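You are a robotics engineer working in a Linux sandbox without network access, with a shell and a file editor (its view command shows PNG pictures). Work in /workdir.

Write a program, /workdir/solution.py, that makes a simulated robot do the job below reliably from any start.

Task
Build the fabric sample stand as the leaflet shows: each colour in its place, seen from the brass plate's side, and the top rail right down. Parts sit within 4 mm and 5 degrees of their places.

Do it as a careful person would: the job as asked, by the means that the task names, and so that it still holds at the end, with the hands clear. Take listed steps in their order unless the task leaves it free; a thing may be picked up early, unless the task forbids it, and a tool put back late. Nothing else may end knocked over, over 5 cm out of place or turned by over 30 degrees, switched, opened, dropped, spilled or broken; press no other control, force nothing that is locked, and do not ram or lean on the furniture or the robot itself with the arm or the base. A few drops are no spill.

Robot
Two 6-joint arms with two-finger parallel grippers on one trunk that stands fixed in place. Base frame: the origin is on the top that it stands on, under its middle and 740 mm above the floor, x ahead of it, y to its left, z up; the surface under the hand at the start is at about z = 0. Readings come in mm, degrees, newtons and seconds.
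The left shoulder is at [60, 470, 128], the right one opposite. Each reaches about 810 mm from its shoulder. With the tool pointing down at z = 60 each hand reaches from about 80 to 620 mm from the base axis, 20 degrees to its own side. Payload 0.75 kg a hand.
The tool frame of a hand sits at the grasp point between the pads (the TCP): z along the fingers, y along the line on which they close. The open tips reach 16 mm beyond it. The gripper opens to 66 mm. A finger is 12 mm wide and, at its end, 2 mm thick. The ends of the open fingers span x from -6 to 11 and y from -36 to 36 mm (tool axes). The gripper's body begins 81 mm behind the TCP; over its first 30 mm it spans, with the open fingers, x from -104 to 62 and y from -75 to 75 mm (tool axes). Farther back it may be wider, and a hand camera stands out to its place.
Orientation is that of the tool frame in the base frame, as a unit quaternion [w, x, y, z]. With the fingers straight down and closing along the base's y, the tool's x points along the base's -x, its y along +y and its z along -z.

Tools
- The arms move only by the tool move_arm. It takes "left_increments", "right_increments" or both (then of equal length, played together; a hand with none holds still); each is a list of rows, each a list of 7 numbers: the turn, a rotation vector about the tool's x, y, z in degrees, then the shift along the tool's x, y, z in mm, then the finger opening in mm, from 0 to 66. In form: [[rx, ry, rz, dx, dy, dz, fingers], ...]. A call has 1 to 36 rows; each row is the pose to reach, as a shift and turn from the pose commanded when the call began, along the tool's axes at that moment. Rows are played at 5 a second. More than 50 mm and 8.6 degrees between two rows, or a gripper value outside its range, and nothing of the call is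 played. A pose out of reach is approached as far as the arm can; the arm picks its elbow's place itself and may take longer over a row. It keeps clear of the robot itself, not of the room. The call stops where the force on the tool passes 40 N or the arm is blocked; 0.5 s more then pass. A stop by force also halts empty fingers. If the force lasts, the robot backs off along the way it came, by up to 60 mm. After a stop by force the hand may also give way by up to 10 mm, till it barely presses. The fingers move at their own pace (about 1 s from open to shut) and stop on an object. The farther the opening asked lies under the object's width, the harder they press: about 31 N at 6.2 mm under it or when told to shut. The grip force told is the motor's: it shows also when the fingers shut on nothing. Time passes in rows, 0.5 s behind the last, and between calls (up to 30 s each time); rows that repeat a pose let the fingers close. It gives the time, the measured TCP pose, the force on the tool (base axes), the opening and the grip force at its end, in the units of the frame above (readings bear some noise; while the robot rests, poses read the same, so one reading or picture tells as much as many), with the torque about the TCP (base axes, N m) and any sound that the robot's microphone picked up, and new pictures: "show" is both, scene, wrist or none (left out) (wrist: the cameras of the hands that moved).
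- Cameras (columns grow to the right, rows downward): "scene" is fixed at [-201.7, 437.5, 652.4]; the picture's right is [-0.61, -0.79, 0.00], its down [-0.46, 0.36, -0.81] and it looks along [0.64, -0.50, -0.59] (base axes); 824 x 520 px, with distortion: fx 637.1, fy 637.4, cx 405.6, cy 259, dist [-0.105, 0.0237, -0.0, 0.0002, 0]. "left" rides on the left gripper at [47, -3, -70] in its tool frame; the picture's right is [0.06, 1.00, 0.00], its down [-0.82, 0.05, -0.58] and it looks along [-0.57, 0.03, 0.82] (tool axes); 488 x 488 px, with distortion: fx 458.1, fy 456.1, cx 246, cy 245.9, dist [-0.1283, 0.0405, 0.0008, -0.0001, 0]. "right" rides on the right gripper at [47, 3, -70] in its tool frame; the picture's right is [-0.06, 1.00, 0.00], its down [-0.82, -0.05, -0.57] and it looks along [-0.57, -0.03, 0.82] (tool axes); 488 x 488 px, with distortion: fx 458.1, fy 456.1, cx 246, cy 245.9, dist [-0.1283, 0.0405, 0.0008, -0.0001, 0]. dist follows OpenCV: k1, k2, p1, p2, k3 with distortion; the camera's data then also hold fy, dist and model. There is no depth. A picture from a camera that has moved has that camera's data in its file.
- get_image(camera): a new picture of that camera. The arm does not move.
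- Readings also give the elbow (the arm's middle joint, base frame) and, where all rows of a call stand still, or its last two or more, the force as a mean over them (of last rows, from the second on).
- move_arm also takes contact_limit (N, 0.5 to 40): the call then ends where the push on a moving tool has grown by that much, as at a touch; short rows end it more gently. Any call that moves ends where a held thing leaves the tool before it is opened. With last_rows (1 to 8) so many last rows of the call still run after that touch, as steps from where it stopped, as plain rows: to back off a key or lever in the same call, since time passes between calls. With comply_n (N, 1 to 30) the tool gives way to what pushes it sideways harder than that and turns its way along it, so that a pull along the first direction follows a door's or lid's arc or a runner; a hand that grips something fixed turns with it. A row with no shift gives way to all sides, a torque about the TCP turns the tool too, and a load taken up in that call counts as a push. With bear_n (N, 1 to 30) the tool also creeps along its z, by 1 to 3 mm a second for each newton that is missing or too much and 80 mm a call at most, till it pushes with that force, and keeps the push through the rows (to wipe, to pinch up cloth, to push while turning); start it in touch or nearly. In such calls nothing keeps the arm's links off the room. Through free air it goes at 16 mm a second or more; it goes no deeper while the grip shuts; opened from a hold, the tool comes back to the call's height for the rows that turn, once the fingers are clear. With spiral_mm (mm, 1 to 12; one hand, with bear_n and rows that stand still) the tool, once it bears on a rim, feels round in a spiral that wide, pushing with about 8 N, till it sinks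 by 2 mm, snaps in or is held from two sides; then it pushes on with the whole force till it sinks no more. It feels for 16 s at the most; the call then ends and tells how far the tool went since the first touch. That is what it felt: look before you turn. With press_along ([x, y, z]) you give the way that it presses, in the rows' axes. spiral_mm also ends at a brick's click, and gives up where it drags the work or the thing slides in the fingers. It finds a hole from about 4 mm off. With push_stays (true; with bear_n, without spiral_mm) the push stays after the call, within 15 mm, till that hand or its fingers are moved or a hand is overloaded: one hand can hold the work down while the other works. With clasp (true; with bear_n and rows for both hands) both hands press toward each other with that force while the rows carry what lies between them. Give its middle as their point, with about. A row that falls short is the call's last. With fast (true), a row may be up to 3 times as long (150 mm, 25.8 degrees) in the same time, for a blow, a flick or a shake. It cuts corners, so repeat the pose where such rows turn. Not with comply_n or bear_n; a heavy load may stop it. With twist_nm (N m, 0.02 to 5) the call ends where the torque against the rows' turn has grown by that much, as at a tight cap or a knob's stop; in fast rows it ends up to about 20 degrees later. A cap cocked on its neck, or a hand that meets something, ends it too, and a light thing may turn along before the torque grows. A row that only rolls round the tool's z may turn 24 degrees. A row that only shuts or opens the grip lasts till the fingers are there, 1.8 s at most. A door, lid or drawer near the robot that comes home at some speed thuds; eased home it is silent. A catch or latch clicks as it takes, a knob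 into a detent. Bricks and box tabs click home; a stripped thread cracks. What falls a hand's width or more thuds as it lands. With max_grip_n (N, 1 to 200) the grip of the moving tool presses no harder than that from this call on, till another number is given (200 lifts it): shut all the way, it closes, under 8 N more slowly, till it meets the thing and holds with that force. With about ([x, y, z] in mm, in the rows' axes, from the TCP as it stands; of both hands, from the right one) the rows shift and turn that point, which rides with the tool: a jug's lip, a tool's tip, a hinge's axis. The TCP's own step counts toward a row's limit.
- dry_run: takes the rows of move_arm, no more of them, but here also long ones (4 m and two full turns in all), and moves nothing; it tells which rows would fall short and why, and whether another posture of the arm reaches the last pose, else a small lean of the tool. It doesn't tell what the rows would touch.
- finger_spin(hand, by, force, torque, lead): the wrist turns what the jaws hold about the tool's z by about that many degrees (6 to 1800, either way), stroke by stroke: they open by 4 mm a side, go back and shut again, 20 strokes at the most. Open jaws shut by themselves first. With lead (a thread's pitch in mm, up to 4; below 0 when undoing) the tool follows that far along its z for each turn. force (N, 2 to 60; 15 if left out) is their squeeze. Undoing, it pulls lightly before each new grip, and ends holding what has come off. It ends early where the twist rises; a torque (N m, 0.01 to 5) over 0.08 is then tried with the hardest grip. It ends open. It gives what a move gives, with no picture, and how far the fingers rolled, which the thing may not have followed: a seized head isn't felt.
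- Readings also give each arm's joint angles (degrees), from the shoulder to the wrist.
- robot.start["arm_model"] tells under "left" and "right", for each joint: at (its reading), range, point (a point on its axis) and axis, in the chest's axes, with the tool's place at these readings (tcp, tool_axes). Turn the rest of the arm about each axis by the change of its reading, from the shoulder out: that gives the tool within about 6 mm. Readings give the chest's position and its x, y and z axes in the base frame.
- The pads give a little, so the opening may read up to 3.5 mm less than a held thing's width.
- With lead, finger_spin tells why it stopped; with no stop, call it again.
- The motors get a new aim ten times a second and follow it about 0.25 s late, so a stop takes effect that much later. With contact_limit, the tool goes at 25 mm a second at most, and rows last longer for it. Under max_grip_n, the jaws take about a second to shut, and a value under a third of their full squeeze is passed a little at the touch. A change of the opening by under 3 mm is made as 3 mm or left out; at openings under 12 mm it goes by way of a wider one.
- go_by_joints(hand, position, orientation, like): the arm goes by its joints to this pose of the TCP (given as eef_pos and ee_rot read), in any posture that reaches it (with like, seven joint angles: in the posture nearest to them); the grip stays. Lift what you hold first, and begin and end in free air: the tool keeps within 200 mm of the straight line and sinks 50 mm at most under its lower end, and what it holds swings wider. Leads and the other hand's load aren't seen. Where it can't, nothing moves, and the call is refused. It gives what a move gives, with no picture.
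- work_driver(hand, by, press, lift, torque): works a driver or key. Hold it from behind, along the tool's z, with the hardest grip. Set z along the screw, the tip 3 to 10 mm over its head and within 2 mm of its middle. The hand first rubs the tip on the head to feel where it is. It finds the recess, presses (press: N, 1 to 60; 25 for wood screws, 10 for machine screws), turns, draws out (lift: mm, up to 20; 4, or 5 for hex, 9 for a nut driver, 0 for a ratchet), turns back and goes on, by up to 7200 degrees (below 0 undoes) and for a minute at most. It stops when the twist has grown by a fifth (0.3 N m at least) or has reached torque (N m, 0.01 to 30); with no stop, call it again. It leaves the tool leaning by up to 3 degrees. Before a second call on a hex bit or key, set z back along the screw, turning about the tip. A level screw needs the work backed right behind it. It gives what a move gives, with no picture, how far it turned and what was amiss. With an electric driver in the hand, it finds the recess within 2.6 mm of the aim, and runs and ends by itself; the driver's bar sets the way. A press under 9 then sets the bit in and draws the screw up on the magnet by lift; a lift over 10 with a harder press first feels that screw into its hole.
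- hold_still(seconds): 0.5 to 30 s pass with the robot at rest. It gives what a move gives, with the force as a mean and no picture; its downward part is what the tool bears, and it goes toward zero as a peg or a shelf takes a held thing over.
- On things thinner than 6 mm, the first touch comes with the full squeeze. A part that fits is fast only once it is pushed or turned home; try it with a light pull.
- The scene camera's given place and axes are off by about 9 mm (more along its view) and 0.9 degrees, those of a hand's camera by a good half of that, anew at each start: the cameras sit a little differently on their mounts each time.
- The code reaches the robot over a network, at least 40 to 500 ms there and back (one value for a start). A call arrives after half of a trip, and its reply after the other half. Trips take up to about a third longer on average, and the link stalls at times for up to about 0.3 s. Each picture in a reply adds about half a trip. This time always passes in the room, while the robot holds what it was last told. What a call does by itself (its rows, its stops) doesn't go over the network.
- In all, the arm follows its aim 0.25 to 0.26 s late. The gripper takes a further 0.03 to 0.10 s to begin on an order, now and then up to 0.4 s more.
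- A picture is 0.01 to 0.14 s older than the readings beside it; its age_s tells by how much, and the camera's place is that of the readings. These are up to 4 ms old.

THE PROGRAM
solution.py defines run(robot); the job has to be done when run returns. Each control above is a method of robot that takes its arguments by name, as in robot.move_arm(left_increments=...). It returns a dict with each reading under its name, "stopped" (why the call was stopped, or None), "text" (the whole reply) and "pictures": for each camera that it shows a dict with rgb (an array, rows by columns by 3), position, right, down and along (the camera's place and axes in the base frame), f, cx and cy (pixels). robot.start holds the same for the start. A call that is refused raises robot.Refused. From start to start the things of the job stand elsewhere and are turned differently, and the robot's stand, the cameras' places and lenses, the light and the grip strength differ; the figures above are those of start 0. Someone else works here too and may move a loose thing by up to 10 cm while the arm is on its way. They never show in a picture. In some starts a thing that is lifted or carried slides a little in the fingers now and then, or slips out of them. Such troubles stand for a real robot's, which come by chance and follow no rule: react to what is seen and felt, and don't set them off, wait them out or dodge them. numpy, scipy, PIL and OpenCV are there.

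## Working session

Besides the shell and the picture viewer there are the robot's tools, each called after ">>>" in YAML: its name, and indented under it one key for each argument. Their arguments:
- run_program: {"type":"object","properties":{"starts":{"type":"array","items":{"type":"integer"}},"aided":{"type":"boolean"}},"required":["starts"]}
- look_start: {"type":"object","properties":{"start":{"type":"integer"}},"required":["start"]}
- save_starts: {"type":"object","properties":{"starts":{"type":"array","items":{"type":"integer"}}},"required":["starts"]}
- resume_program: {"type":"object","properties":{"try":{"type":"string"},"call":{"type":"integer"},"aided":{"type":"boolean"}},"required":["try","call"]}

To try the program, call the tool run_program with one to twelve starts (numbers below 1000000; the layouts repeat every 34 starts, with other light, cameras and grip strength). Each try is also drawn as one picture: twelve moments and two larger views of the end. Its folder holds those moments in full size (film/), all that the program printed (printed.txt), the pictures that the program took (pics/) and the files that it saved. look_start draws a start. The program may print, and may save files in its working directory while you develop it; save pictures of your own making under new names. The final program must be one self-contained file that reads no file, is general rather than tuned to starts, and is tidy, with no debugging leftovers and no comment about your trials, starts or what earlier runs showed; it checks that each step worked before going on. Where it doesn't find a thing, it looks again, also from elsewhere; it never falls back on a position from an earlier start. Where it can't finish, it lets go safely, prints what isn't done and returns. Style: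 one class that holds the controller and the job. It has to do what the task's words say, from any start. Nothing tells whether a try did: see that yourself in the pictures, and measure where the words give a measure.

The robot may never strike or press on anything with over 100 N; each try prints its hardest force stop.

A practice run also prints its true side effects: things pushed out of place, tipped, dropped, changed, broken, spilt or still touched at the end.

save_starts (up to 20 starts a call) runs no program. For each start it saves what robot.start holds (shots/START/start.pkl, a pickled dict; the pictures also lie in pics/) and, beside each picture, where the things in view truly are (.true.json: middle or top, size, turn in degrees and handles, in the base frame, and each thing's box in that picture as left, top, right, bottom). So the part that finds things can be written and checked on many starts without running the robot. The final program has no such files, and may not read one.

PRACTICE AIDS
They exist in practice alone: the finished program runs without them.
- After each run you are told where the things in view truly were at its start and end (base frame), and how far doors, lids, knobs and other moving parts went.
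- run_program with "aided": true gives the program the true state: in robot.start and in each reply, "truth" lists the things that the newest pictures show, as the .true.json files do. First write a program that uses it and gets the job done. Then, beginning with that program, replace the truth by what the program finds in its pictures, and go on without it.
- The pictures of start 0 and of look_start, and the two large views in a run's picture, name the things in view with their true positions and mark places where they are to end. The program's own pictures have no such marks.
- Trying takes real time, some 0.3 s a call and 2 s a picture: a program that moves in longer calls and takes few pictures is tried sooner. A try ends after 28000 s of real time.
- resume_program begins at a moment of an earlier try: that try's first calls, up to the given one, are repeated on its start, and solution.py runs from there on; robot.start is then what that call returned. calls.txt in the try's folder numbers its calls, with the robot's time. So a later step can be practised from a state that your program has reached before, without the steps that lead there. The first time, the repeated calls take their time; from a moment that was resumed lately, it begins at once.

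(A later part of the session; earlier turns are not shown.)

```bash
cd /workdir; ls; wc -l src/*.py dev/*.py; cat src/a_head.py
```

```text
__pycache__
dev
pics
runs
shots
solution.py
src
start0
   287 src/a_head.py
   113 src/b_model.py
   190 src/c_vision.py
   175 src/d_motion.py
    92 src/e_survey.py
   156 src/f_handling.py
    84 src/g_job.py
    19 dev/ba1.py
    37 dev/ba2.py
    20 dev/bases.py
    39 dev/calib_ba.py
    64 dev/calib_fit.py
    49 dev/calib_run.py
  1084 dev/core_cat.py
    11 dev/fake.py
    93 dev/harness.py
    32 dev/kin.py
    13 dev/layouts.py
    25 dev/leads.py
    32 dev/lib0.py
    11 dev/logsheet.py
    15 dev/mont.py
    19 dev/mont2.py
    68 dev/mot0.py
    25 dev/off.py
    13 dev/plot.py
    10 dev/rv.py
     4 dev/s1.py
    29 dev/s2.py
    15 dev/s3.py
    13 dev/s4.py
     1 dev/s5.py
    14 dev/sheet.py
     6 dev/show.py
    16 dev/small.py
    13 dev/sum.py
    14 dev/t1.py
    28 dev/t10.py
    22 dev/t11.py
    39 dev/t12.py
    18 dev/t2.py
    35 dev/t3.py
    11 dev/t4.py
    19 dev/t5.py
    36 dev/t6.py
     8 dev/t7.py
    28 dev/t8.py
     6 dev/t9.py
    28 dev/vis0.py
     7 dev/vs.py
  3186 total
"""Builds the fabric sample stand: five posts, two rows of tiles and the top rail.

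Lengths are in mm and angles in degrees; a pose is a 4 x 4 matrix. The program keeps a model
of the scene as a tree of poses (arms, hand cameras, parts). A Kalman filter fits the edges of
that model to the hand cameras' pictures, which locates the parts and calibrates the arms.
"""
import contextlib
import itertools
import math
from types import SimpleNamespace

import cv2
import numpy as np
from numpy.linalg import inv, norm
from scipy.linalg import block_diag
from scipy.optimize import linear_sum_assignment
from scipy.spatial import ConvexHull
from scipy.spatial.transform import Rotation

# The arms: shoulder place, link lengths, and the joint ranges that the program uses.
SIDE = {"left": 1, "right": -1}
OTHER = {"left": "right", "right": "left"}
SHOULDER = (60.0, 470.0, 128.0)
UPPER_ARM, FOREARM, HAND = (59.55, 300.0), 300.0, 199.7
REACH = 592.0
LOWEST = np.array([-170, -95, 15, -165, 8, -168])
HIGHEST = np.array([170, 65, 170, 165, 122, 168])

# How far each joint's command must lie from where the joint is to stop, coming from above or from below.
# The shoulder's lead also grows with the lever of the arm's weight.
LEADS = np.array([(-0.12, -0.6, -0.8, -0.15, -0.3, -0.15), (0.1, 0.25, 0.1, 0.2, 0.08, 0.15)])
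LEVER_LEADS = np.array([(0, -1.65, 0, 0, 0, 0), (0, -0.35, 0, 0, 0, 0)])
OPEN = 66.0

# The leaflet: the colours from left to right as seen from the brass plate, bottom row first.
ROWS = (("yellow", "teal", "red", "black"), ("blue", "white", "green", "pink"))
PITCH = 68.0
RACK_PITCH = 48.0
BASE_TOP = 34.0
SOCKET_FLOOR = 12.0
POST_HEIGHT = 146.0
TILE_SIDE = 57.0
RAIL_POCKET = 9.5

# Colours relative to the table's wood, as logarithms of red, green and blue.
TINT = {
    "dark wood": (-0.33, -0.43, -0.39), "light wood": (0.15, 0.1, 0.05), "grey": (0.07, 0.14, 0.29),
    "yellow": (-0.02, -0.06, -0.68), "teal": (-0.9, -0.38, -0.16), "red": (-0.19, -0.71, -0.67),
    "black": (-0.82, -0.73, -0.52), "blue": (-0.8, -0.49, 0.11), "white": (0.13, 0.22, 0.4),
    "green": (-0.66, -0.35, -0.6), "pink": (-0.02, -0.23, -0.02),
}


def shift(x=0.0, y=0.0, z=0.0):
    pose = np.eye(4)
    pose[:3, 3] = x, y, z
    return pose


def turn(axis, degrees):
    """The pose turned about axis 0, 1 or 2."""
    c, s = math.cos(math.radians(degrees)), math.sin(math.radians(degrees))
    i, j = (axis + 1) % 3, (axis + 2) % 3
    pose = np.eye(4)
    pose[i, i], pose[i, j], pose[j, i], pose[j, j] = c, -s, s, c
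    return pose


def down(heading=0.0, lean=0.0):
    """The tool pointing down and leaning toward this heading, with its camera on the low side."""
    return turn(2, heading) @ turn(1, 180 - lean)


def frame(six):
    """The pose with this shift and rotation vector."""
    pose = shift(*six[:3])
    pose[:3, :3] = cv2.Rodrigues(np.radians(np.asarray(six[3:], float)))[0]
    return pose


def coords(pose):
    """The shift and rotation vector of a pose."""
    return np.r_[pose[:3, 3], Rotation.from_matrix(pose[:3, :3]).as_rotvec(degrees=True)]


def put(pose, points):
    return points @ pose[:3, :3].T + pose[:3, 3]


def unit(vectors):
    return vectors / np.maximum(norm(vectors, axis=-1, keepdims=True), 1e-9)


def slope(function, at, step=1e-3):
    value = function(at)
    return np.stack([(function(at + d) - value) / step for d in np.eye(len(at)) * step], -1)


def links(hand, q):
    """The frames of the six joints, the last of them at the grasp point."""
    s = -SIDE[hand]
    waist = shift(*np.multiply(SHOULDER, (1, -s, 1))) @ turn(2, s * q[0])
    shoulder = waist @ turn(1, q[1])
    elbow = shoulder @ shift(UPPER_ARM[0], 0, UPPER_ARM[1]) @ turn(1, q[2])
    forearm = elbow @ shift(z=FOREARM) @ turn(2, s * q[3])
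    wrist = forearm @ turn(1, q[4])
    return waist, shoulder, elbow, forearm, wrist, wrist @ shift(z=HAND) @ turn(2, s * q[5])


def forward(hand, q):
    return links(hand, q)[5]


def inverse(hand, pose, reach=REACH):
    """The joint angles for a tool pose, or None if it is out of range."""
    s = -SIDE[hand]
    wrist = pose[:3, 3] - HAND * pose[:3, 2] - np.multiply(SHOULDER, (1, -s, 1))
    far, upper = norm(wrist), math.hypot(*UPPER_ARM)
    if not 120 < far < reach:
        return None
    bend = math.degrees(math.atan2(*UPPER_ARM))
    heading = math.degrees(math.atan2(wrist[1], wrist[0]))
    q1 = math.degrees(math.atan2(math.hypot(*wrist[:2]), wrist[2])
                      - math.acos((upper ** 2 + far ** 2 - FOREARM ** 2) / (2 * upper * far))) - bend
    q2 = 180 + bend - math.degrees(math.acos((upper ** 2 + FOREARM ** 2 - far ** 2) / (2 * upper * FOREARM)))
    r = (turn(2, heading) @ turn(1, q1 + q2))[:3, :3].T @ pose[:3, :3]
    q3, q5 = s * np.degrees(np.arctan2((r[1, 2], r[2, 1]), (r[0, 2], -r[2, 0])))
    q = np.array([s * heading, q1, q2, q3, math.degrees(math.acos(np.clip(r[2, 2], -1, 1))), q5])
    return q if (q > LOWEST).all() and (q < HIGHEST).all() else None


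def slab(x, y, z):
    """The corners of a box; each argument is a range, a half width, or for z a single height."""
    spans = [v if np.ndim(v) else (-v, v) for v in (x, y)]
    return np.array(list(itertools.product(*spans, np.atleast_1d(z))), float)


def mirrored(corners, axis):
    return [corners, corners * np.where(np.arange(3) == axis, -1, 1)]


def solid(pieces, rounding=0.0, step=2.0):
    """A shape made of convex pieces: their planes, and samples along its outward edges."""
    planes, edges = [], []
    for corners in pieces:
        faces = np.unique(ConvexHull(corners).equations.round(5), axis=0)
        planes.append(faces)
        on = np.abs(corners @ faces[:, :3].T + faces[:, 3]) < 0.01
        for i, j in itertools.combinations(range(len(faces)), 2):
            ends = corners[on[:, i] & on[:, j]]
            if len(ends) > 1:
                along = unit(np.cross(faces[i, :3], faces[j, :3]))
                a, b = ends[np.argsort(ends @ along)[[0, -1]]]
                count = max(1, round(norm(b - a) / step))
                edges += [(a + (b - a) * (k + 0.5) / count, along, faces[i, :3], faces[j, :3]) for k in range(count)]
    most = max(map(len, planes))
    planes = np.array([np.pad(p, ((0, most - len(p)), (0, 0)), "edge") for p in planes])
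    points, along, one, two = np.swapaxes(edges, 0, 1)
    cos = (one * two).sum(1, keepdims=True)
    bare = np.ones(len(points), bool)
    for a, b in ((one, two), (two, one)):
        bare &= clearance(planes, points + 0.2 * a - 0.3 * unit(b - cos * a)) > 0
    planes[..., 3] -= rounding
    corners = np.vstack(pieces)
    skin = np.vstack([corners, (points + rounding * (one + two))[bare][::math.ceil(8 / step)]])
    return SimpleNamespace(planes=planes, points=points[bare], along=along[bare], step=step, rounding=rounding, skin=skin,
                           faces=np.stack([one, two], 1)[bare], sharp=cos[bare, 0] < 0.5,
                           low=corners.min(0) - rounding, high=corners.max(0) + rounding)


def clearance(planes, points):
    """About how far each point lies outside a shape; below zero inside it."""
    return (planes[..., :3] @ points.T + planes[..., 3:]).max(1).min(0)


def shadowed(planes, points, eye, slack):
    """Whether the shape, grown by slack, lies between each point and the eye."""
    near = planes[..., :3] @ points.T + planes[..., 3:] - slack
    drop = near - (planes[..., :3] @ eye + planes[..., 3] - slack)[..., None]
    cross = near / np.where(np.abs(drop) < 1e-9, 1e-9, drop)
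    enter = np.where(drop > -1e-9, cross, 0).max(1).clip(0)
    leave = np.where(drop > -1e-9, 1, cross).min(1).clip(None, 1)
    return (enter < leave).any(0)


def camera_pose(picture):
    pose = shift(*picture["position"])
    pose[:3, :3] = Rotation.from_matrix(np.c_[picture["right"], picture["down"], picture["along"]]).as_matrix()
    return pose


def project(view, points):
    """The pixels of points that are given in the camera's frame."""
    k1, k2, p1, p2 = view.dist[:4]
    depth = np.maximum(points[..., 2], 1)
    x, y = points[..., 0] / depth, points[..., 1] / depth
    r = np.minimum(x * x + y * y, 1.5)
    gain = 1 + k1 * r + k2 * r * r
    return np.stack([x * gain + 2 * p1 * x * y + p2 * (r + 2 * x * x),
                     y * gain + 2 * p2 * x * y + p1 * (r + 2 * y * y)], -1) * view.focus + view.centre


def pick(image, pixels, *layer):
    """The image's values at these pixels; outside of it, those of its border."""
    rows, columns = image.shape[len(layer):][:2]
    index = (pixels + 0.5).astype(int)
    return image[(*layer, index[..., 1].clip(0, rows - 1), index[..., 0].clip(0, columns - 1))]


def shades(logs):
    """Brightness and two weighted colour differences from logarithms of red, green and blue."""
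    return np.asarray(logs, np.float32) @ np.float32([[1 / 3, 3, 0], [1 / 3, -3, 2], [1 / 3, 0, -2]])


def separation(movers, poses, fixed, far=40.0):
    """For each pose of some moving shapes, their least distance from fixed shapes."""
    least = np.full(len(poses), far)
    for shape, local in movers:
        places = poses @ local
        for other, pose in fixed:
            into = inv(pose) @ places
            centres = into[:, :3, :3] @ (shape.low + shape.high) / 2 + into[:, :3, 3]
            apart = norm(np.maximum(other.low - centres, centres - other.high).clip(0), axis=1)
            near = np.flatnonzero(apart < norm(shape.high - shape.low) / 2 + far)
            for probe, body, moves in ((shape, other, into[near]), (other, shape, inv(into[near]))):
                points = probe.skin @ moves[:, :3, :3].transpose(0, 2, 1) + moves[:, None, :3, 3]
                index = np.nonzero(((points > body.low - far) & (points < body.high + far)).all(-1))
                np.minimum.at(least, near[index[0]], clearance(body.planes, points[index]))
    return least


def make_shapes():
    """The parts stand on z = 0 with their row along y; the hand's pieces are in tool axes."""
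    walls = [-170, *np.add.outer(PITCH * np.arange(-2, 3), (-10.4, 10.4)).ravel(), 170]
    base = mirrored(slab((11.4, 50), 170, (0, BASE_TOP)), 0)
    base += [slab(11.4, span, (SOCKET_FLOOR, BASE_TOP)) for span in np.reshape(walls, (-1, 2))]
    base += [slab(11.4, 170, (0, SOCKET_FLOOR))]
    flange = np.vstack([slab((6.5, 11), 10, (21, POST_HEIGHT - 4)), slab((8.5, 10), 8.8, POST_HEIGHT)])
    web = np.vstack([slab(7, 5, (21, POST_HEIGHT - 6)), slab(7, 3, POST_HEIGHT)])
    foot = np.vstack([slab(11, 10, (2, 21)), slab(10, 9, 0)])
    finger = np.vstack([slab((-4, 6), (0, 2), 16), slab((-26, 26), (4, 25), -44), slab(21, (7, 27), -81)])
    palm = [slab((-27, 23), 75, (-102, -81)), slab((-38, 30), 32, (-230, -102)), slab((23, 60), 13, (-88, -64)),
            slab((-110, -27), 25, (-140, -90))]
    leaflet = np.vstack([slab((190, 390), (-300, 135), 0), slab((320, 390), (-300, 135), 270)])
    bystanders = np.vstack([slab((-100, 375), (540, 900), (0, 50)), slab((-100, 375), (640, 900), 160)])
    return {
        "base": solid(base),
        "post": solid([*mirrored(flange, 0), web, foot]),
        "tile": solid([slab(4, TILE_SIDE / 2 - 2, (2, TILE_SIDE - 2))], rounding=2),
        "rail": solid([slab(17, 153, (0, 20))]),
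        "post rack": solid([slab(30, 120, (0, 28))]),
        "tile rack": solid([slab(95, 39, (0, 20))]),
        "finger": solid([finger], step=5),
        "palm": solid(palm, step=10),
        "link": solid([slab(42, 42, (-30, FOREARM + 30))], step=25),
        "robot": solid([slab(55, 55, (0, 900)), *mirrored(slab((-40, 160), (370, 570), (0, 60)), 1)], step=40),
        "backdrop": solid([leaflet, bystanders, slab((375, 400), 900, (0, 900))], step=20),
        "table": solid([slab(1500, 1500, (-500, 0))], step=3000),
    }


def make_grips():
    """The ways to hold each kind of part: the tool's pose in its frame, its width there, and a cost."""
    def grip(tool, width, cost):
        return SimpleNamespace(tool=tool, width=width, cost=cost)

    post = [grip(shift(z=POST_HEIGHT - 18) @ down(heading, lean) @ shift(z=-back), 22 if heading % 180 else 20,
                 abs(lean - 20) / 150 + back / 20 + (0 if heading % 180 else 0.2))
            for heading, lean, back in itertools.product((0, 90, 180, 270), (-45, 0, 15, 25, 35, 45, 60), (0, 8))
            if heading % 180 or abs(lean) > 30]
    tile = [grip(shift(z=TILE_SIDE - 8) @ turn(2, heading) @ shift(x=along) @ down(0, lean), 12, lean / 200 + abs(along) / 100)
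            for heading, lean, along in itertools.product((90, 270), (0, 10, 20, 30, 40), (-6, 0))]
    rail = [grip(shift(z=21) @ down(heading, lean), 34, lean / 100) for heading in (90, 270) for lean in (0, 10, 20, 30)]
    return {"post": post, "tile": tile, "rail": rail}


def make_seat(parent, local, rim=0.0, fall=0.0, cost=0.0):
    """A place for a part, which enters it at the height of the rim and may slide down the last of the fall."""
    return SimpleNamespace(parent=parent, local=local, rim=rim, fall=fall, cost=cost)


def both_ways(seat):
    return seat, make_seat(seat.parent, seat.local @ turn(2, 180), seat.rim, seat.fall, seat.cost + 0.6)


def backed_off(tool):
    return shift(z=15) @ tool @ shift(z=-45)
```

```bash
cd /workdir; cat src/b_model.py src/c_vision.py
```

```text
class StandBuilder:
    """The controller and the job."""

    def __init__(self, robot):
        self.robot = robot
        self.random = np.random.default_rng(0)
        self.shapes, self.grips = make_shapes(), make_grips()
        self.nodes, self.arms, self.tints = {}, {}, {}
        self.state, self.spread = np.zeros(0), np.zeros((0, 0))
        for hand in SIDE:
            picture = robot.start["pictures"][hand]
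            lens = SimpleNamespace(eye=hand + " eye", dist=picture["dist"], size=np.array(picture["rgb"].shape[1::-1]),
                                   focus=np.array([picture["f"], picture["fy"]]),
                                   centre=np.array([picture["cx"], picture["cy"]]))
            self.arms[hand] = SimpleNamespace(q=None, aim=None, gap=OPEN, opening=OPEN, lens=lens, synced=False,
                                              leads=LEADS.copy(), way=np.ones(6, int), grip=None)
            self.attach(hand + " arm", None, None, (1, 1, 1, 2.5, 2, 3.5))
            self.attach(hand + " posture", hand + " arm", np.eye(4), np.zeros(6))
            self.attach(hand, hand + " posture", np.eye(4), np.zeros(6))
        self.read(robot.start)
        for hand in SIDE:
            mount = inv(self.pose(hand)) @ camera_pose(robot.start["pictures"][hand])
            self.attach(hand + " eye", hand, mount, (5, 5, 7, 0.5, 0.5, 0.5))

    # ------------------------------------------------------------------ the model of the scene

    def attach(self, name, parent, local, sigma, kind=None):
        """Puts a thing into the model, or anew: at a pose in its parent's frame, this uncertain."""
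        if name not in self.nodes:
            self.nodes[name] = SimpleNamespace(slot=slice(len(self.state), len(self.state) + 6), kind=kind)
            self.state, self.spread = np.r_[self.state, np.zeros(6)], block_diag(self.spread, np.zeros((6, 6)))
        node = self.nodes[name]
        node.parent, node.local = parent, local
        self.state[node.slot] = self.spread[node.slot] = self.spread[:, node.slot] = 0
        self.spread[node.slot, node.slot] = np.diag(np.square(sigma))

    def loosen(self, name, sigma, axes=None):
        """Adds to the uncertainty of a thing's pose, along its own axes or those of the given pose."""
        offset = np.eye(4) if axes is None else inv(axes) @ self.pose(name)
        rates = slope(lambda six: coords(inv(offset) @ frame(six) @ offset), np.zeros(6)) * sigma
        slot = self.nodes[name].slot
        self.spread[slot, slot] += rates @ rates.T

    def pose(self, name):
        """The estimated pose of a thing in the base frame."""
        if name is None:
            return np.eye(4)
        node = self.nodes[name]
        if node.local is None:
            hand = name.split()[0]
            return forward(hand, self.joints(hand))
        return self.pose(node.parent) @ node.local @ frame(self.state[node.slot])

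    def twists(self, name):
        """How each entry of the state moves a thing: velocity at the origin, and spin."""
        if name is None:
            return np.zeros((6, len(self.state)))
        node = self.nodes[name]
        result = self.twists(node.parent)
        if node.local is None:
            hand = name.split()[0]
            joints = np.array(links(hand, self.joints(hand)))
            axes = np.where(np.array([1, 0, 0, 1, 0, 1])[:, None], -SIDE[hand] * joints[:, :3, 2], joints[:, :3, 1])
            spins = np.radians(axes)
            result[:, node.slot] = np.c_[np.cross(joints[:, :3, 3], spins), spins].T
        else:
            pose = self.pose(name)
            axes, spins = pose[:3, :3].T, np.radians(pose[:3, :3].T)
            result[:, node.slot] = np.block([[axes, 0 * axes], [np.cross(pose[:3, 3], spins), spins]]).T
        return result

    def joints(self, hand):
        """The estimated true joint angles."""
        return self.arms[hand].q + self.state[self.nodes[hand + " arm"].slot]

    def hand_bodies(self, pose, opening):
        finger = self.shapes["finger"]
        sides = [np.diag([1, side, 1, 1]) @ shift(y=opening / 2) for side in (1, -1)]
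        return [(self.shapes["palm"], pose)] + [(finger, pose @ side) for side in sides]

    def parts(self):
        return [name for name, node in self.nodes.items() if node.kind]

    def shape(self, name):
        return self.shapes[self.nodes[name].kind]

    def read(self, reply):
        """Takes in a reply. The readings of the tool and its camera sharpen the joint angles."""
        for hand, arm in self.arms.items():
            tool = shift(*reply[hand + "_eef_pos"])
            tool[:3, :3] = Rotation.from_quat(np.roll(reply[hand + "_ee_rot"], -1)).as_matrix()
            weights = np.array([0.4, 0.4, 0.4, 1, 1, 1])
            if hand in reply.get("pictures", {}) and hand + " eye" in self.nodes:
                tool = camera_pose(reply["pictures"][hand]) @ inv(self.nodes[hand + " eye"].local)
                weights = np.array([0.4, 0.4, 0.4, 4, 4, 4])

            def misfit(q):
                return coords(inv(tool) @ forward(hand, q)) * weights

            q = np.delete(reply[hand + "_joint angles"], 2)
            rates = slope(misfit, q)
            arm.q = q - np.linalg.solve(rates.T @ rates + np.eye(6), rates.T @ misfit(q))
            arm.opening = reply[hand + "_opening"]
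            self.attach(hand, hand + " posture", np.eye(4), (0.15, 0.15, 0.15, 0.04, 0.04, 0.04))
        for hand, arm in self.arms.items():
            if arm.grip and arm.opening < arm.grip.width - 6:
                name = self.load(hand)
                self.attach(name, None, self.pose(name), np.zeros(6))
                arm.grip, arm.synced, self.arms[OTHER[hand]].synced = None, False, False
                raise InterruptedError(f"the {self.nodes[name].kind} slipped out of the fingers")
        return reply

    # ------------------------------------------------------------------ seeing

    def view(self, hand):
        """A new picture of a hand's camera, with its edges sorted by direction."""
        still = {hand + "_increments": [[0, 0, 0, 0, 0, 0, self.arms[hand].gap]]}
        picture = self.read(self.robot.move_arm(**still, show="wrist"))["pictures"][hand]
        light = cv2.GaussianBlur(picture["rgb"].astype(np.float32), (0, 0), 0.6) + 25
        image = shades(np.log(light))
        soft = cv2.GaussianBlur(image, (0, 0), 1.0)
        dx, dy = cv2.Sobel(soft, -1, 1, 0) / 8, cv2.Sobel(soft, -1, 0, 1) / 8
        tensor = (dx * dx - dy * dy).sum(-1) + 2j * (dx * dy).sum(-1)
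        gradient = np.sqrt(tensor) * 4000
        edges = cv2.Canny(np.int16(gradient.real), np.int16(gradient.imag), 45, 90, L2gradient=True) > 0
        gaps = [cv2.distanceTransform(np.uint8(~edges | (np.cos(np.angle(tensor) - k * np.pi / 4) < 0.75)),
                                      cv2.DIST_L2, 3) for k in range(8)]
        return SimpleNamespace(**vars(self.arms[hand].lens), light=light, gaps=np.array(gaps),
                               colours=cv2.GaussianBlur(image, (0, 0), 1.5))

    def visible(self, view, points, margin=4):
        """Which points lie in the picture with nothing of the model in front of them."""
        eye = self.pose(view.eye)
        inside = put(inv(eye), points)
        pixels = project(view, inside)
        clear = (inside[:, 2] > 30) & (pixels > margin).all(1) & (pixels < view.size - 1 - margin).all(1)
        bodies = [(self.shape(name), self.pose(name), -0.4) for name in self.parts()]
        for hand, arm in self.arms.items():
            palm, *fingers = self.hand_bodies(self.pose(hand), arm.opening)
            bodies += [(*body, 1.5) for body in fingers + [palm] * (view.eye != hand + " eye")]
        for shape, pose, slack in bodies:
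            back = inv(pose)
            clear[clear] = ~shadowed(shape.planes, put(back, points[clear]), put(back, eye[:3, 3]),
                                     slack - shape.rounding / 2)
        return clear

    def outline(self, view, names):
        """Samples on the visible edges of these things, some pixels apart."""
        eye, rows = self.pose(view.eye), []
        for owner, name in enumerate(names):
            shape, pose = self.shape(name), self.pose(name)
            sight = put(inv(pose), eye[:3, 3]) - shape.points
            facing = np.einsum("nfk,nk->nf", shape.faces, unit(sight))
            rim = (facing.max(1) > 0) & (facing.min(1) <= 0)
            crease = (facing.min(1) > 0.25) & shape.sharp & (shape.rounding == 0)
            across = np.cross(shape.along, unit(sight))
            spacing = shape.step * norm(across, axis=1) * view.focus[0] / norm(sight, axis=1)
            across = unit(across) * np.sign((across * shape.faces.sum(1)).sum(1, keepdims=True))
            keep = (rim | crease) & (np.diff(np.floor(np.cumsum(spacing) / 7), prepend=0) > 0)
            points = shape.points + shape.rounding * across
            rows.append(np.c_[points, shape.along, put(pose, points), rim, np.full(len(rim), owner)][keep])
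        rows = np.vstack(rows)
        rows = rows[self.visible(view, rows[:, 6:9])]
        return SimpleNamespace(names=names, local=rows[:, :3], along=rows[:, 3:6], rim=rows[:, 9] > 0,
                               owner=rows[:, 10].astype(int))

    def linearise(self, view, samples):
        """The samples' pixels and normals, and how the state moves them along those normals."""
        back = inv(self.pose(view.eye))
        poses = np.array([self.pose(name) for name in samples.names])[samples.owner]
        points = np.einsum("nij,nj->ni", poses[:, :3, :3], samples.local) + poses[:, :3, 3]
        pixels = project(view, put(back, points))
        flow = np.stack([project(view, put(back, points + d)) - pixels for d in np.eye(3) * 0.01], -1) / 0.01
        normals = unit(np.einsum("nij,njk,nk->ni", flow, poses[:, :3, :3], samples.along))[:, ::-1] * (1, -1)
        push = np.einsum("ni,nij->nj", normals, flow)
        wrench = np.c_[push, np.cross(points, push)]
        rates, own = np.zeros((len(points), len(self.state))), self.twists(view.eye)
        for owner, name in enumerate(samples.names):
            rates[samples.owner == owner] = wrench[samples.owner == owner] @ (self.twists(name) - own)
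        return points, pixels, normals, rates

    def snap(self, view, samples):
        """Brings the model near to the picture's edges by a random search within its uncertainty."""
        points, _, normals, rates = self.linearise(view, samples)
        doubt = math.sqrt(np.percentile(((rates @ self.spread) * rates).sum(1), 80))
        if doubt < 2.5:
            return
        moves = self.twists(samples.names[0]) - self.twists(view.eye)
        values, vectors = np.linalg.eigh(moves @ self.spread @ moves.T)
        values = np.maximum(values, 1e-12)
        modes = (vectors * np.sqrt(values)).T
        some = slice(None, None, len(points) // 150 + 1)
        back = inv(self.pose(view.eye))
        flows = (modes[:, None, :3] + np.cross(modes[:, None, 3:], points[some])) @ back[:3, :3].T
        points = put(back, points[some])
        layers = np.round(np.arctan2(normals[some, 1], normals[some, 0]) * 8 / np.pi).astype(int) % 8
        tries = self.random.normal(0, 1.2, (4000, 6))
        for cap in np.geomspace(np.clip(doubt / 2, 4, 12), 2.5, 6):
            gaps = pick(view.gaps, project(view, points + np.tensordot(tries, flows, 1)), layers)
            cost = np.minimum(gaps / cap, 1).mean(1) + 0.004 * (tries ** 2).sum(1)
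            best = tries[np.argsort(cost)[:40]]
            a, b, c = best[self.random.integers(40, size=(3, 800))]
            tries = np.vstack([best, a + (b - c) * self.random.uniform(0.1, 0.6, (800, 1))])
        self.state = self.state + self.spread @ moves.T @ (vectors / np.sqrt(values)) @ best[0]

    def edges_near(self, view, pixels, normals, reach):
        """The sharp edge nearest to each sample along its normal: its pixel, and whether there is one."""
        steps = np.arange(-reach - 4, reach + 4.1, 0.5)
        lines = pixels[:, None] + steps[:, None] * normals[:, None]
        sideways = normals[:, None, ::-1] * (1, -1)
        profile = np.mean([cv2.remap(view.light, np.float32(lines + k * sideways), None, cv2.INTER_LINEAR,
                                     borderMode=cv2.BORDER_REPLICATE) for k in (-3, -1.5, 0, 1.5, 3)], 0)
        profile = shades(profile / profile.mean(1, keepdims=True))
        narrow, wide = profile[:, 8:-4] - profile[:, 4:-8], profile[:, 12:] - profile[:, :-12]
        strength = ((narrow - wide / 3) * unit(narrow)).sum(-1)
        before, here, after = strength[:, :-2], strength[:, 1:-1], strength[:, 2:]
        offsets = steps[7:-7] + 0.25 * (before - after) / np.minimum(before - 2 * here + after, -1e-6)
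        merit = np.where((here > before) & (here >= after) & (here > 0.018),
                         np.sqrt(here.clip(0)) * np.exp(-(steps[7:-7] / reach) ** 2), 0)
        choice = np.arange(len(pixels)), merit.argmax(1)
        found = merit[choice] > 0
        return pixels + (offsets[choice] * found)[:, None] * normals, found

    def fit(self, view, names, least=0.5):
        """Updates the model from a picture of these things; tells for each the share of its outline found.

        The update is dropped if less than the least share of all their outlines is found.
        """
        prior, shares = self.state.copy(), dict.fromkeys(names, 0.0)
        samples = self.outline(view, names)
        if len(samples.owner) < 12:
            return shares
        self.snap(view, samples)
        samples = self.outline(view, names)
        if len(samples.owner) < 12:
            self.state = prior
            return shares
        for reach in (6, 4, 3, 2):
            points, pixels, normals, rates = self.linearise(view, samples)
            targets, found = self.edges_near(view, pixels, normals, reach)
            noise = np.hypot(1, 0.25 * view.focus[0] / norm(points - self.pose(view.eye)[:3, 3], axis=1))
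            noise[points[:, 2] < 1.5] *= 4
            start, gaps, rates = self.state, ((targets - pixels) * normals).sum(1) / noise, rates / noise[:, None]
            for _ in range(3):
                misses = gaps - rates @ (self.state - start)
                weighted = rates.T * (found / (1 + (2.5 * misses / reach) ** 2) ** 2)
                gain = np.linalg.solve(np.eye(len(prior)) + self.spread @ weighted @ rates, self.spread)
                self.state = prior + gain @ (weighted @ (gaps + rates @ (start - prior)))
        good = found & (np.abs(gaps - rates @ (self.state - start)) < 0.9)
        if good[samples.rim].sum() < least * samples.rim.sum():
            self.state = prior
            return shares
        self.spread = (gain + gain.T) / 2
        for owner, name in enumerate(names):
            mine = samples.rim & (samples.owner == owner)
            shares[name] = good[mine].sum() / max(mine.sum(), 8)
        return shares

    def tint(self, view, name):
        """The colour of a thing's top, relative to the table around it."""
        shape, pose = self.shape(name), self.pose(name)
        top = put(pose, self.random.uniform(np.r_[shape.low[:2] + 3, shape.high[2]], shape.high - (3, 3, 0), (200, 3)))
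        table = (pose[:3, 3] + self.random.uniform(-150, 150, (400, 3))) * (1, 1, 0)
        medians = []
        for points in (top, table):
            seen = self.visible(view, points)
            points = put(inv(self.pose(view.eye)), points[seen] if seen.any() else points)
            medians.append(np.median(pick(view.colours, project(view, points)), 0))
        return medians[0] - medians[1]

    def sweep(self, view, kind, tint, rest, around, radius, yaws):
        """The likeliest poses of a thing that lies on the table, by the colour step along its outline."""
        shape, eye = self.shapes[kind], self.pose(view.eye)
        corners = put(rest, slab(*np.c_[shape.low, shape.high]))
        low, high = corners.min(0), corners.max(0)
        counts = np.clip((high - low)[1::-1] / 22, 4, 9).astype(int)
        rim, out = [], []
        for axis, side in itertools.product((0, 1), (0, 1)):
            for share in (np.arange(counts[axis]) + 0.5) / counts[axis]:
                rim.append(np.r_[low[:2] + (high - low)[:2] * np.roll((side, share), axis), high[2]])
                out.append(np.eye(3)[axis] * (2 * side - 1))
        step = shades(TINT[tint])
        weights = np.float32([0.5, 1, 1]) / norm(step * (0.5, 1, 1))
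        grid = np.mgrid[-radius:radius + 1:5, -radius:radius + 1:5, 0:1].reshape(3, -1).T + np.r_[around[:2], 0]
        grid = grid[self.visible(view, grid, -60)].astype(np.float32)
        back, found = inv(eye).astype(np.float32), []
        for yaw in yaws:
            spin = turn(2, yaw).astype(np.float32)
            points, normals = grid[:, None] + put(spin, np.float32(rim)), put(spin, np.float32(out))
            outside = points + 5 * normals
            outside[..., 2] *= ((eye[:3, 3] - points) * normals).sum(-1) < 0
            inner, outer = (project(view, put(back, p)) for p in (points - 4 * normals, outside))
            miss = (pick(view.colours, inner) - pick(view.colours, outer) - step) * weights
            seen = (outer > 0).all(-1) & (outer < view.size).all(-1)
            score = (np.exp(-2 * (miss ** 2).sum(-1)) * seen).mean(1)
            found += [(score[i], shift(*grid[i]) @ turn(2, yaw) @ rest) for i in np.argsort(-score)[:3]]
        best = []
        for score, pose in sorted(found, key=lambda entry: -entry[0]):
            if all(np.abs(coords(inv(pose) @ other)).max() > 14 for _, other in best):
                best.append((score, pose))
        return best[:3]
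```

```bash
cd /workdir; cat src/d_motion.py src/e_survey.py
```

```text
    # ------------------------------------------------------------------ moving

    def load(self, hand):
        """The name of the part in this hand, or None."""
        return next((name for name in self.parts() if self.nodes[name].parent == hand), None)

    def things(self, skip):
        """The shapes of all that stands on the table, but for one part."""
        fixed = [(self.shape(name), self.pose(name)) for name in self.parts() if name != skip]
        return fixed + [(self.shapes["robot"], np.eye(4)), (self.shapes["backdrop"], self.pose("base"))]

    def scenery(self, skip):
        return self.things(skip) + [(self.shapes["table"], np.eye(4))]

    def arm_bodies(self, hand):
        forearm = self.shapes["link"], links(hand, self.joints(hand))[2]
        return [forearm, *self.hand_bodies(self.pose(hand), self.arms[hand].opening)]

    def obstacles(self, hand):
        return self.scenery(self.load(hand)) + self.arm_bodies(OTHER[hand])

    def room(self, hand, path, fixed):
        """The free space around the hand, its load and its forearm along a path of joint angles."""
        movers = self.hand_bodies(np.eye(4), max(self.arms[hand].gap, self.arms[hand].opening))
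        load = self.load(hand)
        if load:
            movers.append((self.shape(load), inv(self.pose(hand)) @ self.pose(load)))
        frames = np.array([links(hand, q) for q in path])
        return np.minimum(separation(movers, frames[:, 5], fixed),
                          separation([(self.shapes["link"], np.eye(4))], frames[:, 2], fixed))

    def leads(self, hand, q):
        """How far the command must lie from these joint angles, for the ways that the joints now turn."""
        arm = self.arms[hand]
        lever = math.sin(math.radians(q[1] + 11)) + 0.6 * math.sin(math.radians(q[1] + q[2]))
        return (arm.leads + lever * LEVER_LEADS)[arm.way, np.arange(6)]

    def sync(self, hand):
        """Ties the command to a known pose; rows are only ever relative to the last command."""
        arm = self.arms[hand]
        aim = forward(hand, arm.q + self.leads(hand, arm.q))
        arm.aim = aim
        with contextlib.suppress(self.robot.Refused):
            self.read(self.robot.go_by_joints(
                hand=hand, position=aim[:3, 3].tolist(), like=np.insert(arm.q, 2, 0).tolist(),
                orientation=np.roll(Rotation.from_matrix(aim[:3, :3]).as_quat(), 1).tolist()))
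            arm.synced = True

    def follow(self, hand, path, learn=True, **options):
        """Runs through these true joint angles, leading each joint by its friction. False if stopped."""
        arm, each = self.arms[hand], np.arange(6)
        if not arm.synced:
            self.sync(hand)
        before = arm.q
        path = np.array([*path, path[-1]]) - (self.joints(hand) - before)
        moved = np.abs(path - before) > 0.04
        arm.way = np.where(moved.any(0), path[moved.argmax(0), each] > before, arm.way)
        turned, aims, longest = before.copy(), [arm.aim], 8
        for q in [before, *path]:
            moved = np.abs(q - turned) > 0.04
            arm.way[moved], turned[moved] = (q > turned)[moved], q[moved]
            start, step = aims[-1], coords(inv(aims[-1]) @ forward(hand, q + self.leads(hand, q)))
            count, longest = int(max(norm(step[:3]) / longest, norm(step[3:]) / 8.3)) + 1, 48
            aims += [start @ frame(step * (k + 1) / count) for k in range(count)]
        for first in range(1, len(aims), 36):
            batch = aims[first:first + 36]
            rows = [[*np.roll(coords(inv(arm.aim) @ aim), 3).tolist(), arm.gap] for aim in batch]
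            reply = self.read(self.robot.move_arm(**{hand + "_increments": rows}, **options))
            arm.aim = batch[-1]
            if reply["stopped"] or "reach" in reply["text"]:
                arm.synced = False
                return False
        if learn and arm.synced:
            miss = (q - arm.q).clip(-0.8, 0.8)
            miss *= (np.abs(arm.q - before) > 0.1) | (miss * (2 * arm.way - 1) > 0)
            arm.leads[arm.way, each] += miss * (0.4, 0.5, 0.4, 0.4, 0.4, 0.4)
            arm.leads[1 - arm.way, each] += miss * (0.3, 0.0, 0.1, 0.35, 0.3, 0.3)
            arm.leads = LEADS + (arm.leads - LEADS).clip(-1, 1)
        return True

    def straight(self, hand, start, goal, step=8.0):
        """The joint angles along a straight line that slows toward its end, or None if out of range."""
        move = coords(inv(start) @ goal)
        count = int(max(norm(move[:3]) / step, norm(move[3:]) / 4)) + 1
        shares = 1 - np.linspace(1, 0, count + 1)[1:] ** 1.4
        path = [inverse(hand, start @ frame(move * share), REACH + 8) for share in shares]
        return None if any(q is None for q in path) else path

    def slide(self, hand, goal, step=8.0, **options):
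        start = self.pose(hand + " arm")
        path = self.straight(hand, start, goal @ inv(self.pose(hand)) @ start, step)
        return path is not None and self.follow(hand, path, **options)

    def trim(self, hand, goal, tips, within, tries=5):
        """Corrects the pose, mainly with the light joints, till these points of the tool are over their goals.

        Tells whether they were there already.
        """
        def misfit(q):
            pose = forward(hand, q) @ settled
            return np.r_[((put(pose, tips) - put(goal, tips)) / (within, within, 2.5)).ravel(), coords(pose @ inv(goal))[3:]]

        settled = inv(self.pose(hand + " arm")) @ self.pose(hand)
        for attempt in range(tries):
            q = self.joints(hand)
            if np.abs(misfit(q)).max() < 1:
                return attempt == 0
            rates = slope(misfit, q)
            costs = np.diag(1 / np.square([1, 0.4, 0.3, 1, 1, 1]))
            self.follow(hand, [q - np.linalg.solve(rates.T @ rates + costs, rates.T @ misfit(q))])
        return False

    def route(self, hand, goal):
        """A free path of joint angles to the goal, if need be by way of raised postures, or None."""
        start, fixed = self.joints(hand), self.obstacles(hand)
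        ends = self.room(hand, [start, goal], fixed)
        for attempt in range(120):
            vias = []
            if attempt:
                lift = np.array([0, -1, -0.3, 0, 0.6, 0]) * self.random.uniform(4, 12 + attempt / 2, (2, 1))
                shares = np.sort(self.random.uniform(-0.3, 1.3, (2, 1)).clip(0, 1), 0)
                vias = start + (goal - start) * shares + lift + self.random.normal(0, attempt / 8, (2, 6))
                vias = vias.clip(LOWEST + 2, HIGHEST - 2)
            path = [start]
            for a, b in itertools.pairwise([start, *vias, goal]):
                count = int(norm((b - a) * (2, 2, 1.5, 1, 1, 1)) / 6) + 1
                path += list(np.linspace(a, b, count + 1)[1:])
            path = np.array(path)
            run = np.r_[0, np.cumsum(norm(np.diff(path, axis=0) * (2, 2, 1.5, 1, 1, 1), axis=1))]
            needed = np.minimum(ends[0] - 2 + 0.5 * run, ends[1] - 2 + 0.5 * (run[-1] - run)).clip(None, 25)
            if (self.room(hand, path, fixed) >= needed).all():
                shares = np.linspace(0, 1, int(run[-1] / 6) + 3)[1:]
                eased = run[-1] * (0.3 * shares + 0.7 * shares ** 2 * (3 - 2 * shares))
                return np.stack([np.interp(eased, run, column) for column in path.T], 1)
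        return None

    def travel(self, hand, goal):
        """Goes to these joint angles through free air."""
        path = self.route(hand, goal)
        self.attach(hand + " posture", hand + " arm", np.eye(4), (0.4, 0.4, 0.4, 0.1, 0.1, 0.1))
        return path is not None and self.follow(hand, path)

    def fingers(self, hand, gap):
        self.arms[hand].gap = float(gap)
        self.read(self.robot.move_arm(**{hand + "_increments": [[0, 0, 0, 0, 0, 0, float(gap)]] * 2}))

    def vantage(self, hand, points, distance, heading, dip, roll=0.0, floor=0.0):
        """Joint angles from which the hand's camera sees these points, about this far and this way."""
        arm, fixed = self.arms[hand], self.obstacles(hand)
        mount = inv(self.pose(hand)) @ self.pose(hand + " eye")
        now, offsets = arm.q, self.joints(hand) - arm.q
        changes = self.random.normal(0, 1, (400, 6)) * np.linspace(0, 2.5, 400)[:, None]
        best, least, judged = None, np.inf, 0
        for change in changes[np.argsort(norm(changes, axis=1))]:
            far, yaw, pitch, spin, *aside = (distance, heading, dip, roll, 0, 8) + change * (30, 15, 7, 25, 4, 4)
            eye = (shift(*np.mean(points, 0)) @ turn(2, yaw) @ turn(1, 90 + pitch) @ shift(z=-far)
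                   @ turn(2, 90 + spin) @ turn(1, aside[0]) @ turn(0, -aside[1]))
            tool = eye @ inv(mount)
            q = inverse(hand, tool, REACH - 10)
            if q is None or tool[2, 3] < floor or self.room(hand, [q], fixed)[0] < 30:
                continue
            arm.q = q - offsets
            cost = 1 - self.visible(arm.lens, points, 15).mean() + 0.03 * norm(change)
            arm.q, judged = now, judged + 1
            if cost < least:
                best, least = q, cost
            if least <= 0.03 * norm(change) + 1e-6 or judged > 40:
                break
        return best

    def look(self, hand, points, distance, heading, dip, roll=0.0, floor=0.0):
        """Takes the hand to a vantage on these points and returns its view, or None."""
        q = self.vantage(hand, points, distance, heading, dip, roll, floor)
        return self.view(hand) if q is not None and self.travel(hand, q) else None

    # ------------------------------------------------------------------ finding things

    def heading(self, hand, point):
        """The direction from the hand's shoulder to a point."""
        return math.degrees(math.atan2(point[1] - SIDE[hand] * SHOULDER[1], point[0] - SHOULDER[0]))

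    def corners(self, name, grow=0.0):
        shape = self.shape(name)
        return put(self.pose(name), slab(*np.c_[shape.low - grow, shape.high + grow][:2], shape.high[2]))

    def family(self, name):
        """A thing and the parts that stand in it."""
        return [name] + [part for part in self.parts() if self.nodes[part].parent == name]

    def park(self, hand):
        return self.travel(hand, inverse(hand, shift(250, 380 * SIDE[hand], 290) @ down(-20 * SIDE[hand], 10)))

    def spot(self, view, name, tint, around, radius, yaws, rests=(np.eye(4),), doubt=5.0):
        """Seeks a thing on the table in one picture and moves it to its best match; tells how good that is."""
        node, names = self.nodes[name], self.family(name)
        kept = node.parent, node.local, self.state.copy(), self.spread.copy()
        self.attach(name, None, shift(z=-999), np.zeros(6))
        found = [entry for rest in rests for entry in self.sweep(view, node.kind, tint, rest, around, radius, yaws)]
        best, outcome = 0.0, kept
        for score, pose in sorted(found, key=lambda entry: -entry[0])[:4]:
            self.state, self.spread = kept[2].copy(), kept[3].copy()
            level = np.abs(pose[2, :3]) > 0.7
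            self.attach(name, None, pose, np.r_[np.where(level, 0.4, doubt), np.where(level, 4, 0.08)])
            merit = score * self.fit(view, names)[name] ** 2
            if merit > best:
                best, outcome = merit, (None, pose, self.state, self.spread)
        node.parent, node.local, self.state, self.spread = outcome
        return best

    def find(self, hand, name, tint, spots, yaws, doubt=5.0):
        """Looks over these spots in turn till the thing is seen well. Returns that view, or None."""
        for place in spots:
            points = np.array([[*place[:2], 0.0]])
            for centred in (False, True, True):
                view = self.look(hand, points, 430, self.heading(hand, points.mean(0)), 62, floor=215)
                if view is None:
                    break
                merit = self.spot(view, name, tint, points.mean(0), 200, yaws, doubt=doubt)
                if merit < 0.15:
                    break
                points = self.corners(name, 8)
                if merit > 0.3 and (centred or self.visible(view, points + (0, 0, 1)).all()):
                    return view
        return None

    def calibrate(self, hand):
        """Views the base with the wrist in very different postures, which shows the joints' offsets."""
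        for along, distance, swing, dip, roll in ((0, 400, 0, 58, 0), (30, 300, 40, 50, 45), (60, 290, -35, 68, -55),
                                                  (0, 300, 0, 32, 0), (40, 280, 45, 60, -60), (40, 330, 0, 75, 120)):
            points = put(self.pose("base"), np.array([[0, SIDE[hand] * along + y, BASE_TOP + 1] for y in (-60, 0, 60)]))
            view = self.look(hand, points, distance, self.heading(hand, points[1]) + SIDE[hand] * swing, dip,
                             SIDE[hand] * roll, floor=190)
            if view:
                self.fit(view, ["base"], 0.6)

    def survey(self):
        """Finds the base, calibrates both arms on it, and finds the racks and the rail."""
        away, still = shift(z=-999), np.zeros(6)
        self.attach("base", None, away, still, "base")
        for hand in sorted(SIDE, key=lambda hand: SIDE[hand] * self.pose(hand)[1, 3]):
            self.park(hand)
        if not self.find("right", "base", "dark wood", [(320, -50), (300, -200), (300, 50)], range(-30, 31, 3), 25):
            return False
        for hand in ("right", "left"):
            self.calibrate(hand)
            rack = hand + " rack"
            self.attach(rack, None, away, still, "tile rack")
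            for k in range(4):
                self.attach(f"{hand} tile {k}", rack, shift(RACK_PITCH * (k - 1.5), 0, 6), (0.7, 1, 0.3, 0.3, 1, 1.5), "tile")
            spots = [(x, y * SIDE[hand]) for x, y in ((270, 270), (160, 270), (360, 320), (270, 150))]
            view = self.find(hand, rack, "grey", spots, range(-90, 90, 4))
            if not view:
                return False
            self.tints.update({name: self.tint(view, name) for name in self.family(rack)[1:]})
            if hand == "right":
                self.attach("rail", None, away, still, "rail")
                if not self.find(hand, "rail", "dark wood", [(440, -200), (440, -350), (420, -50)], range(-45, 46, 3)):
                    return False
            else:
                self.attach("post rack", None, away, still, "post rack")
                for k in range(5):
                    self.attach(f"post {k}", "post rack", shift(0, RACK_PITCH * (k - 2), 8), (0.6, 0.6, 0.3, 0.4, 0.4, 1.5), "post")
                if not self.find(hand, "post rack", "grey", [(490, 240), (480, 350), (480, 130)], range(-60, 61, 3)):
                    return False
            self.park(hand)
        return True
```

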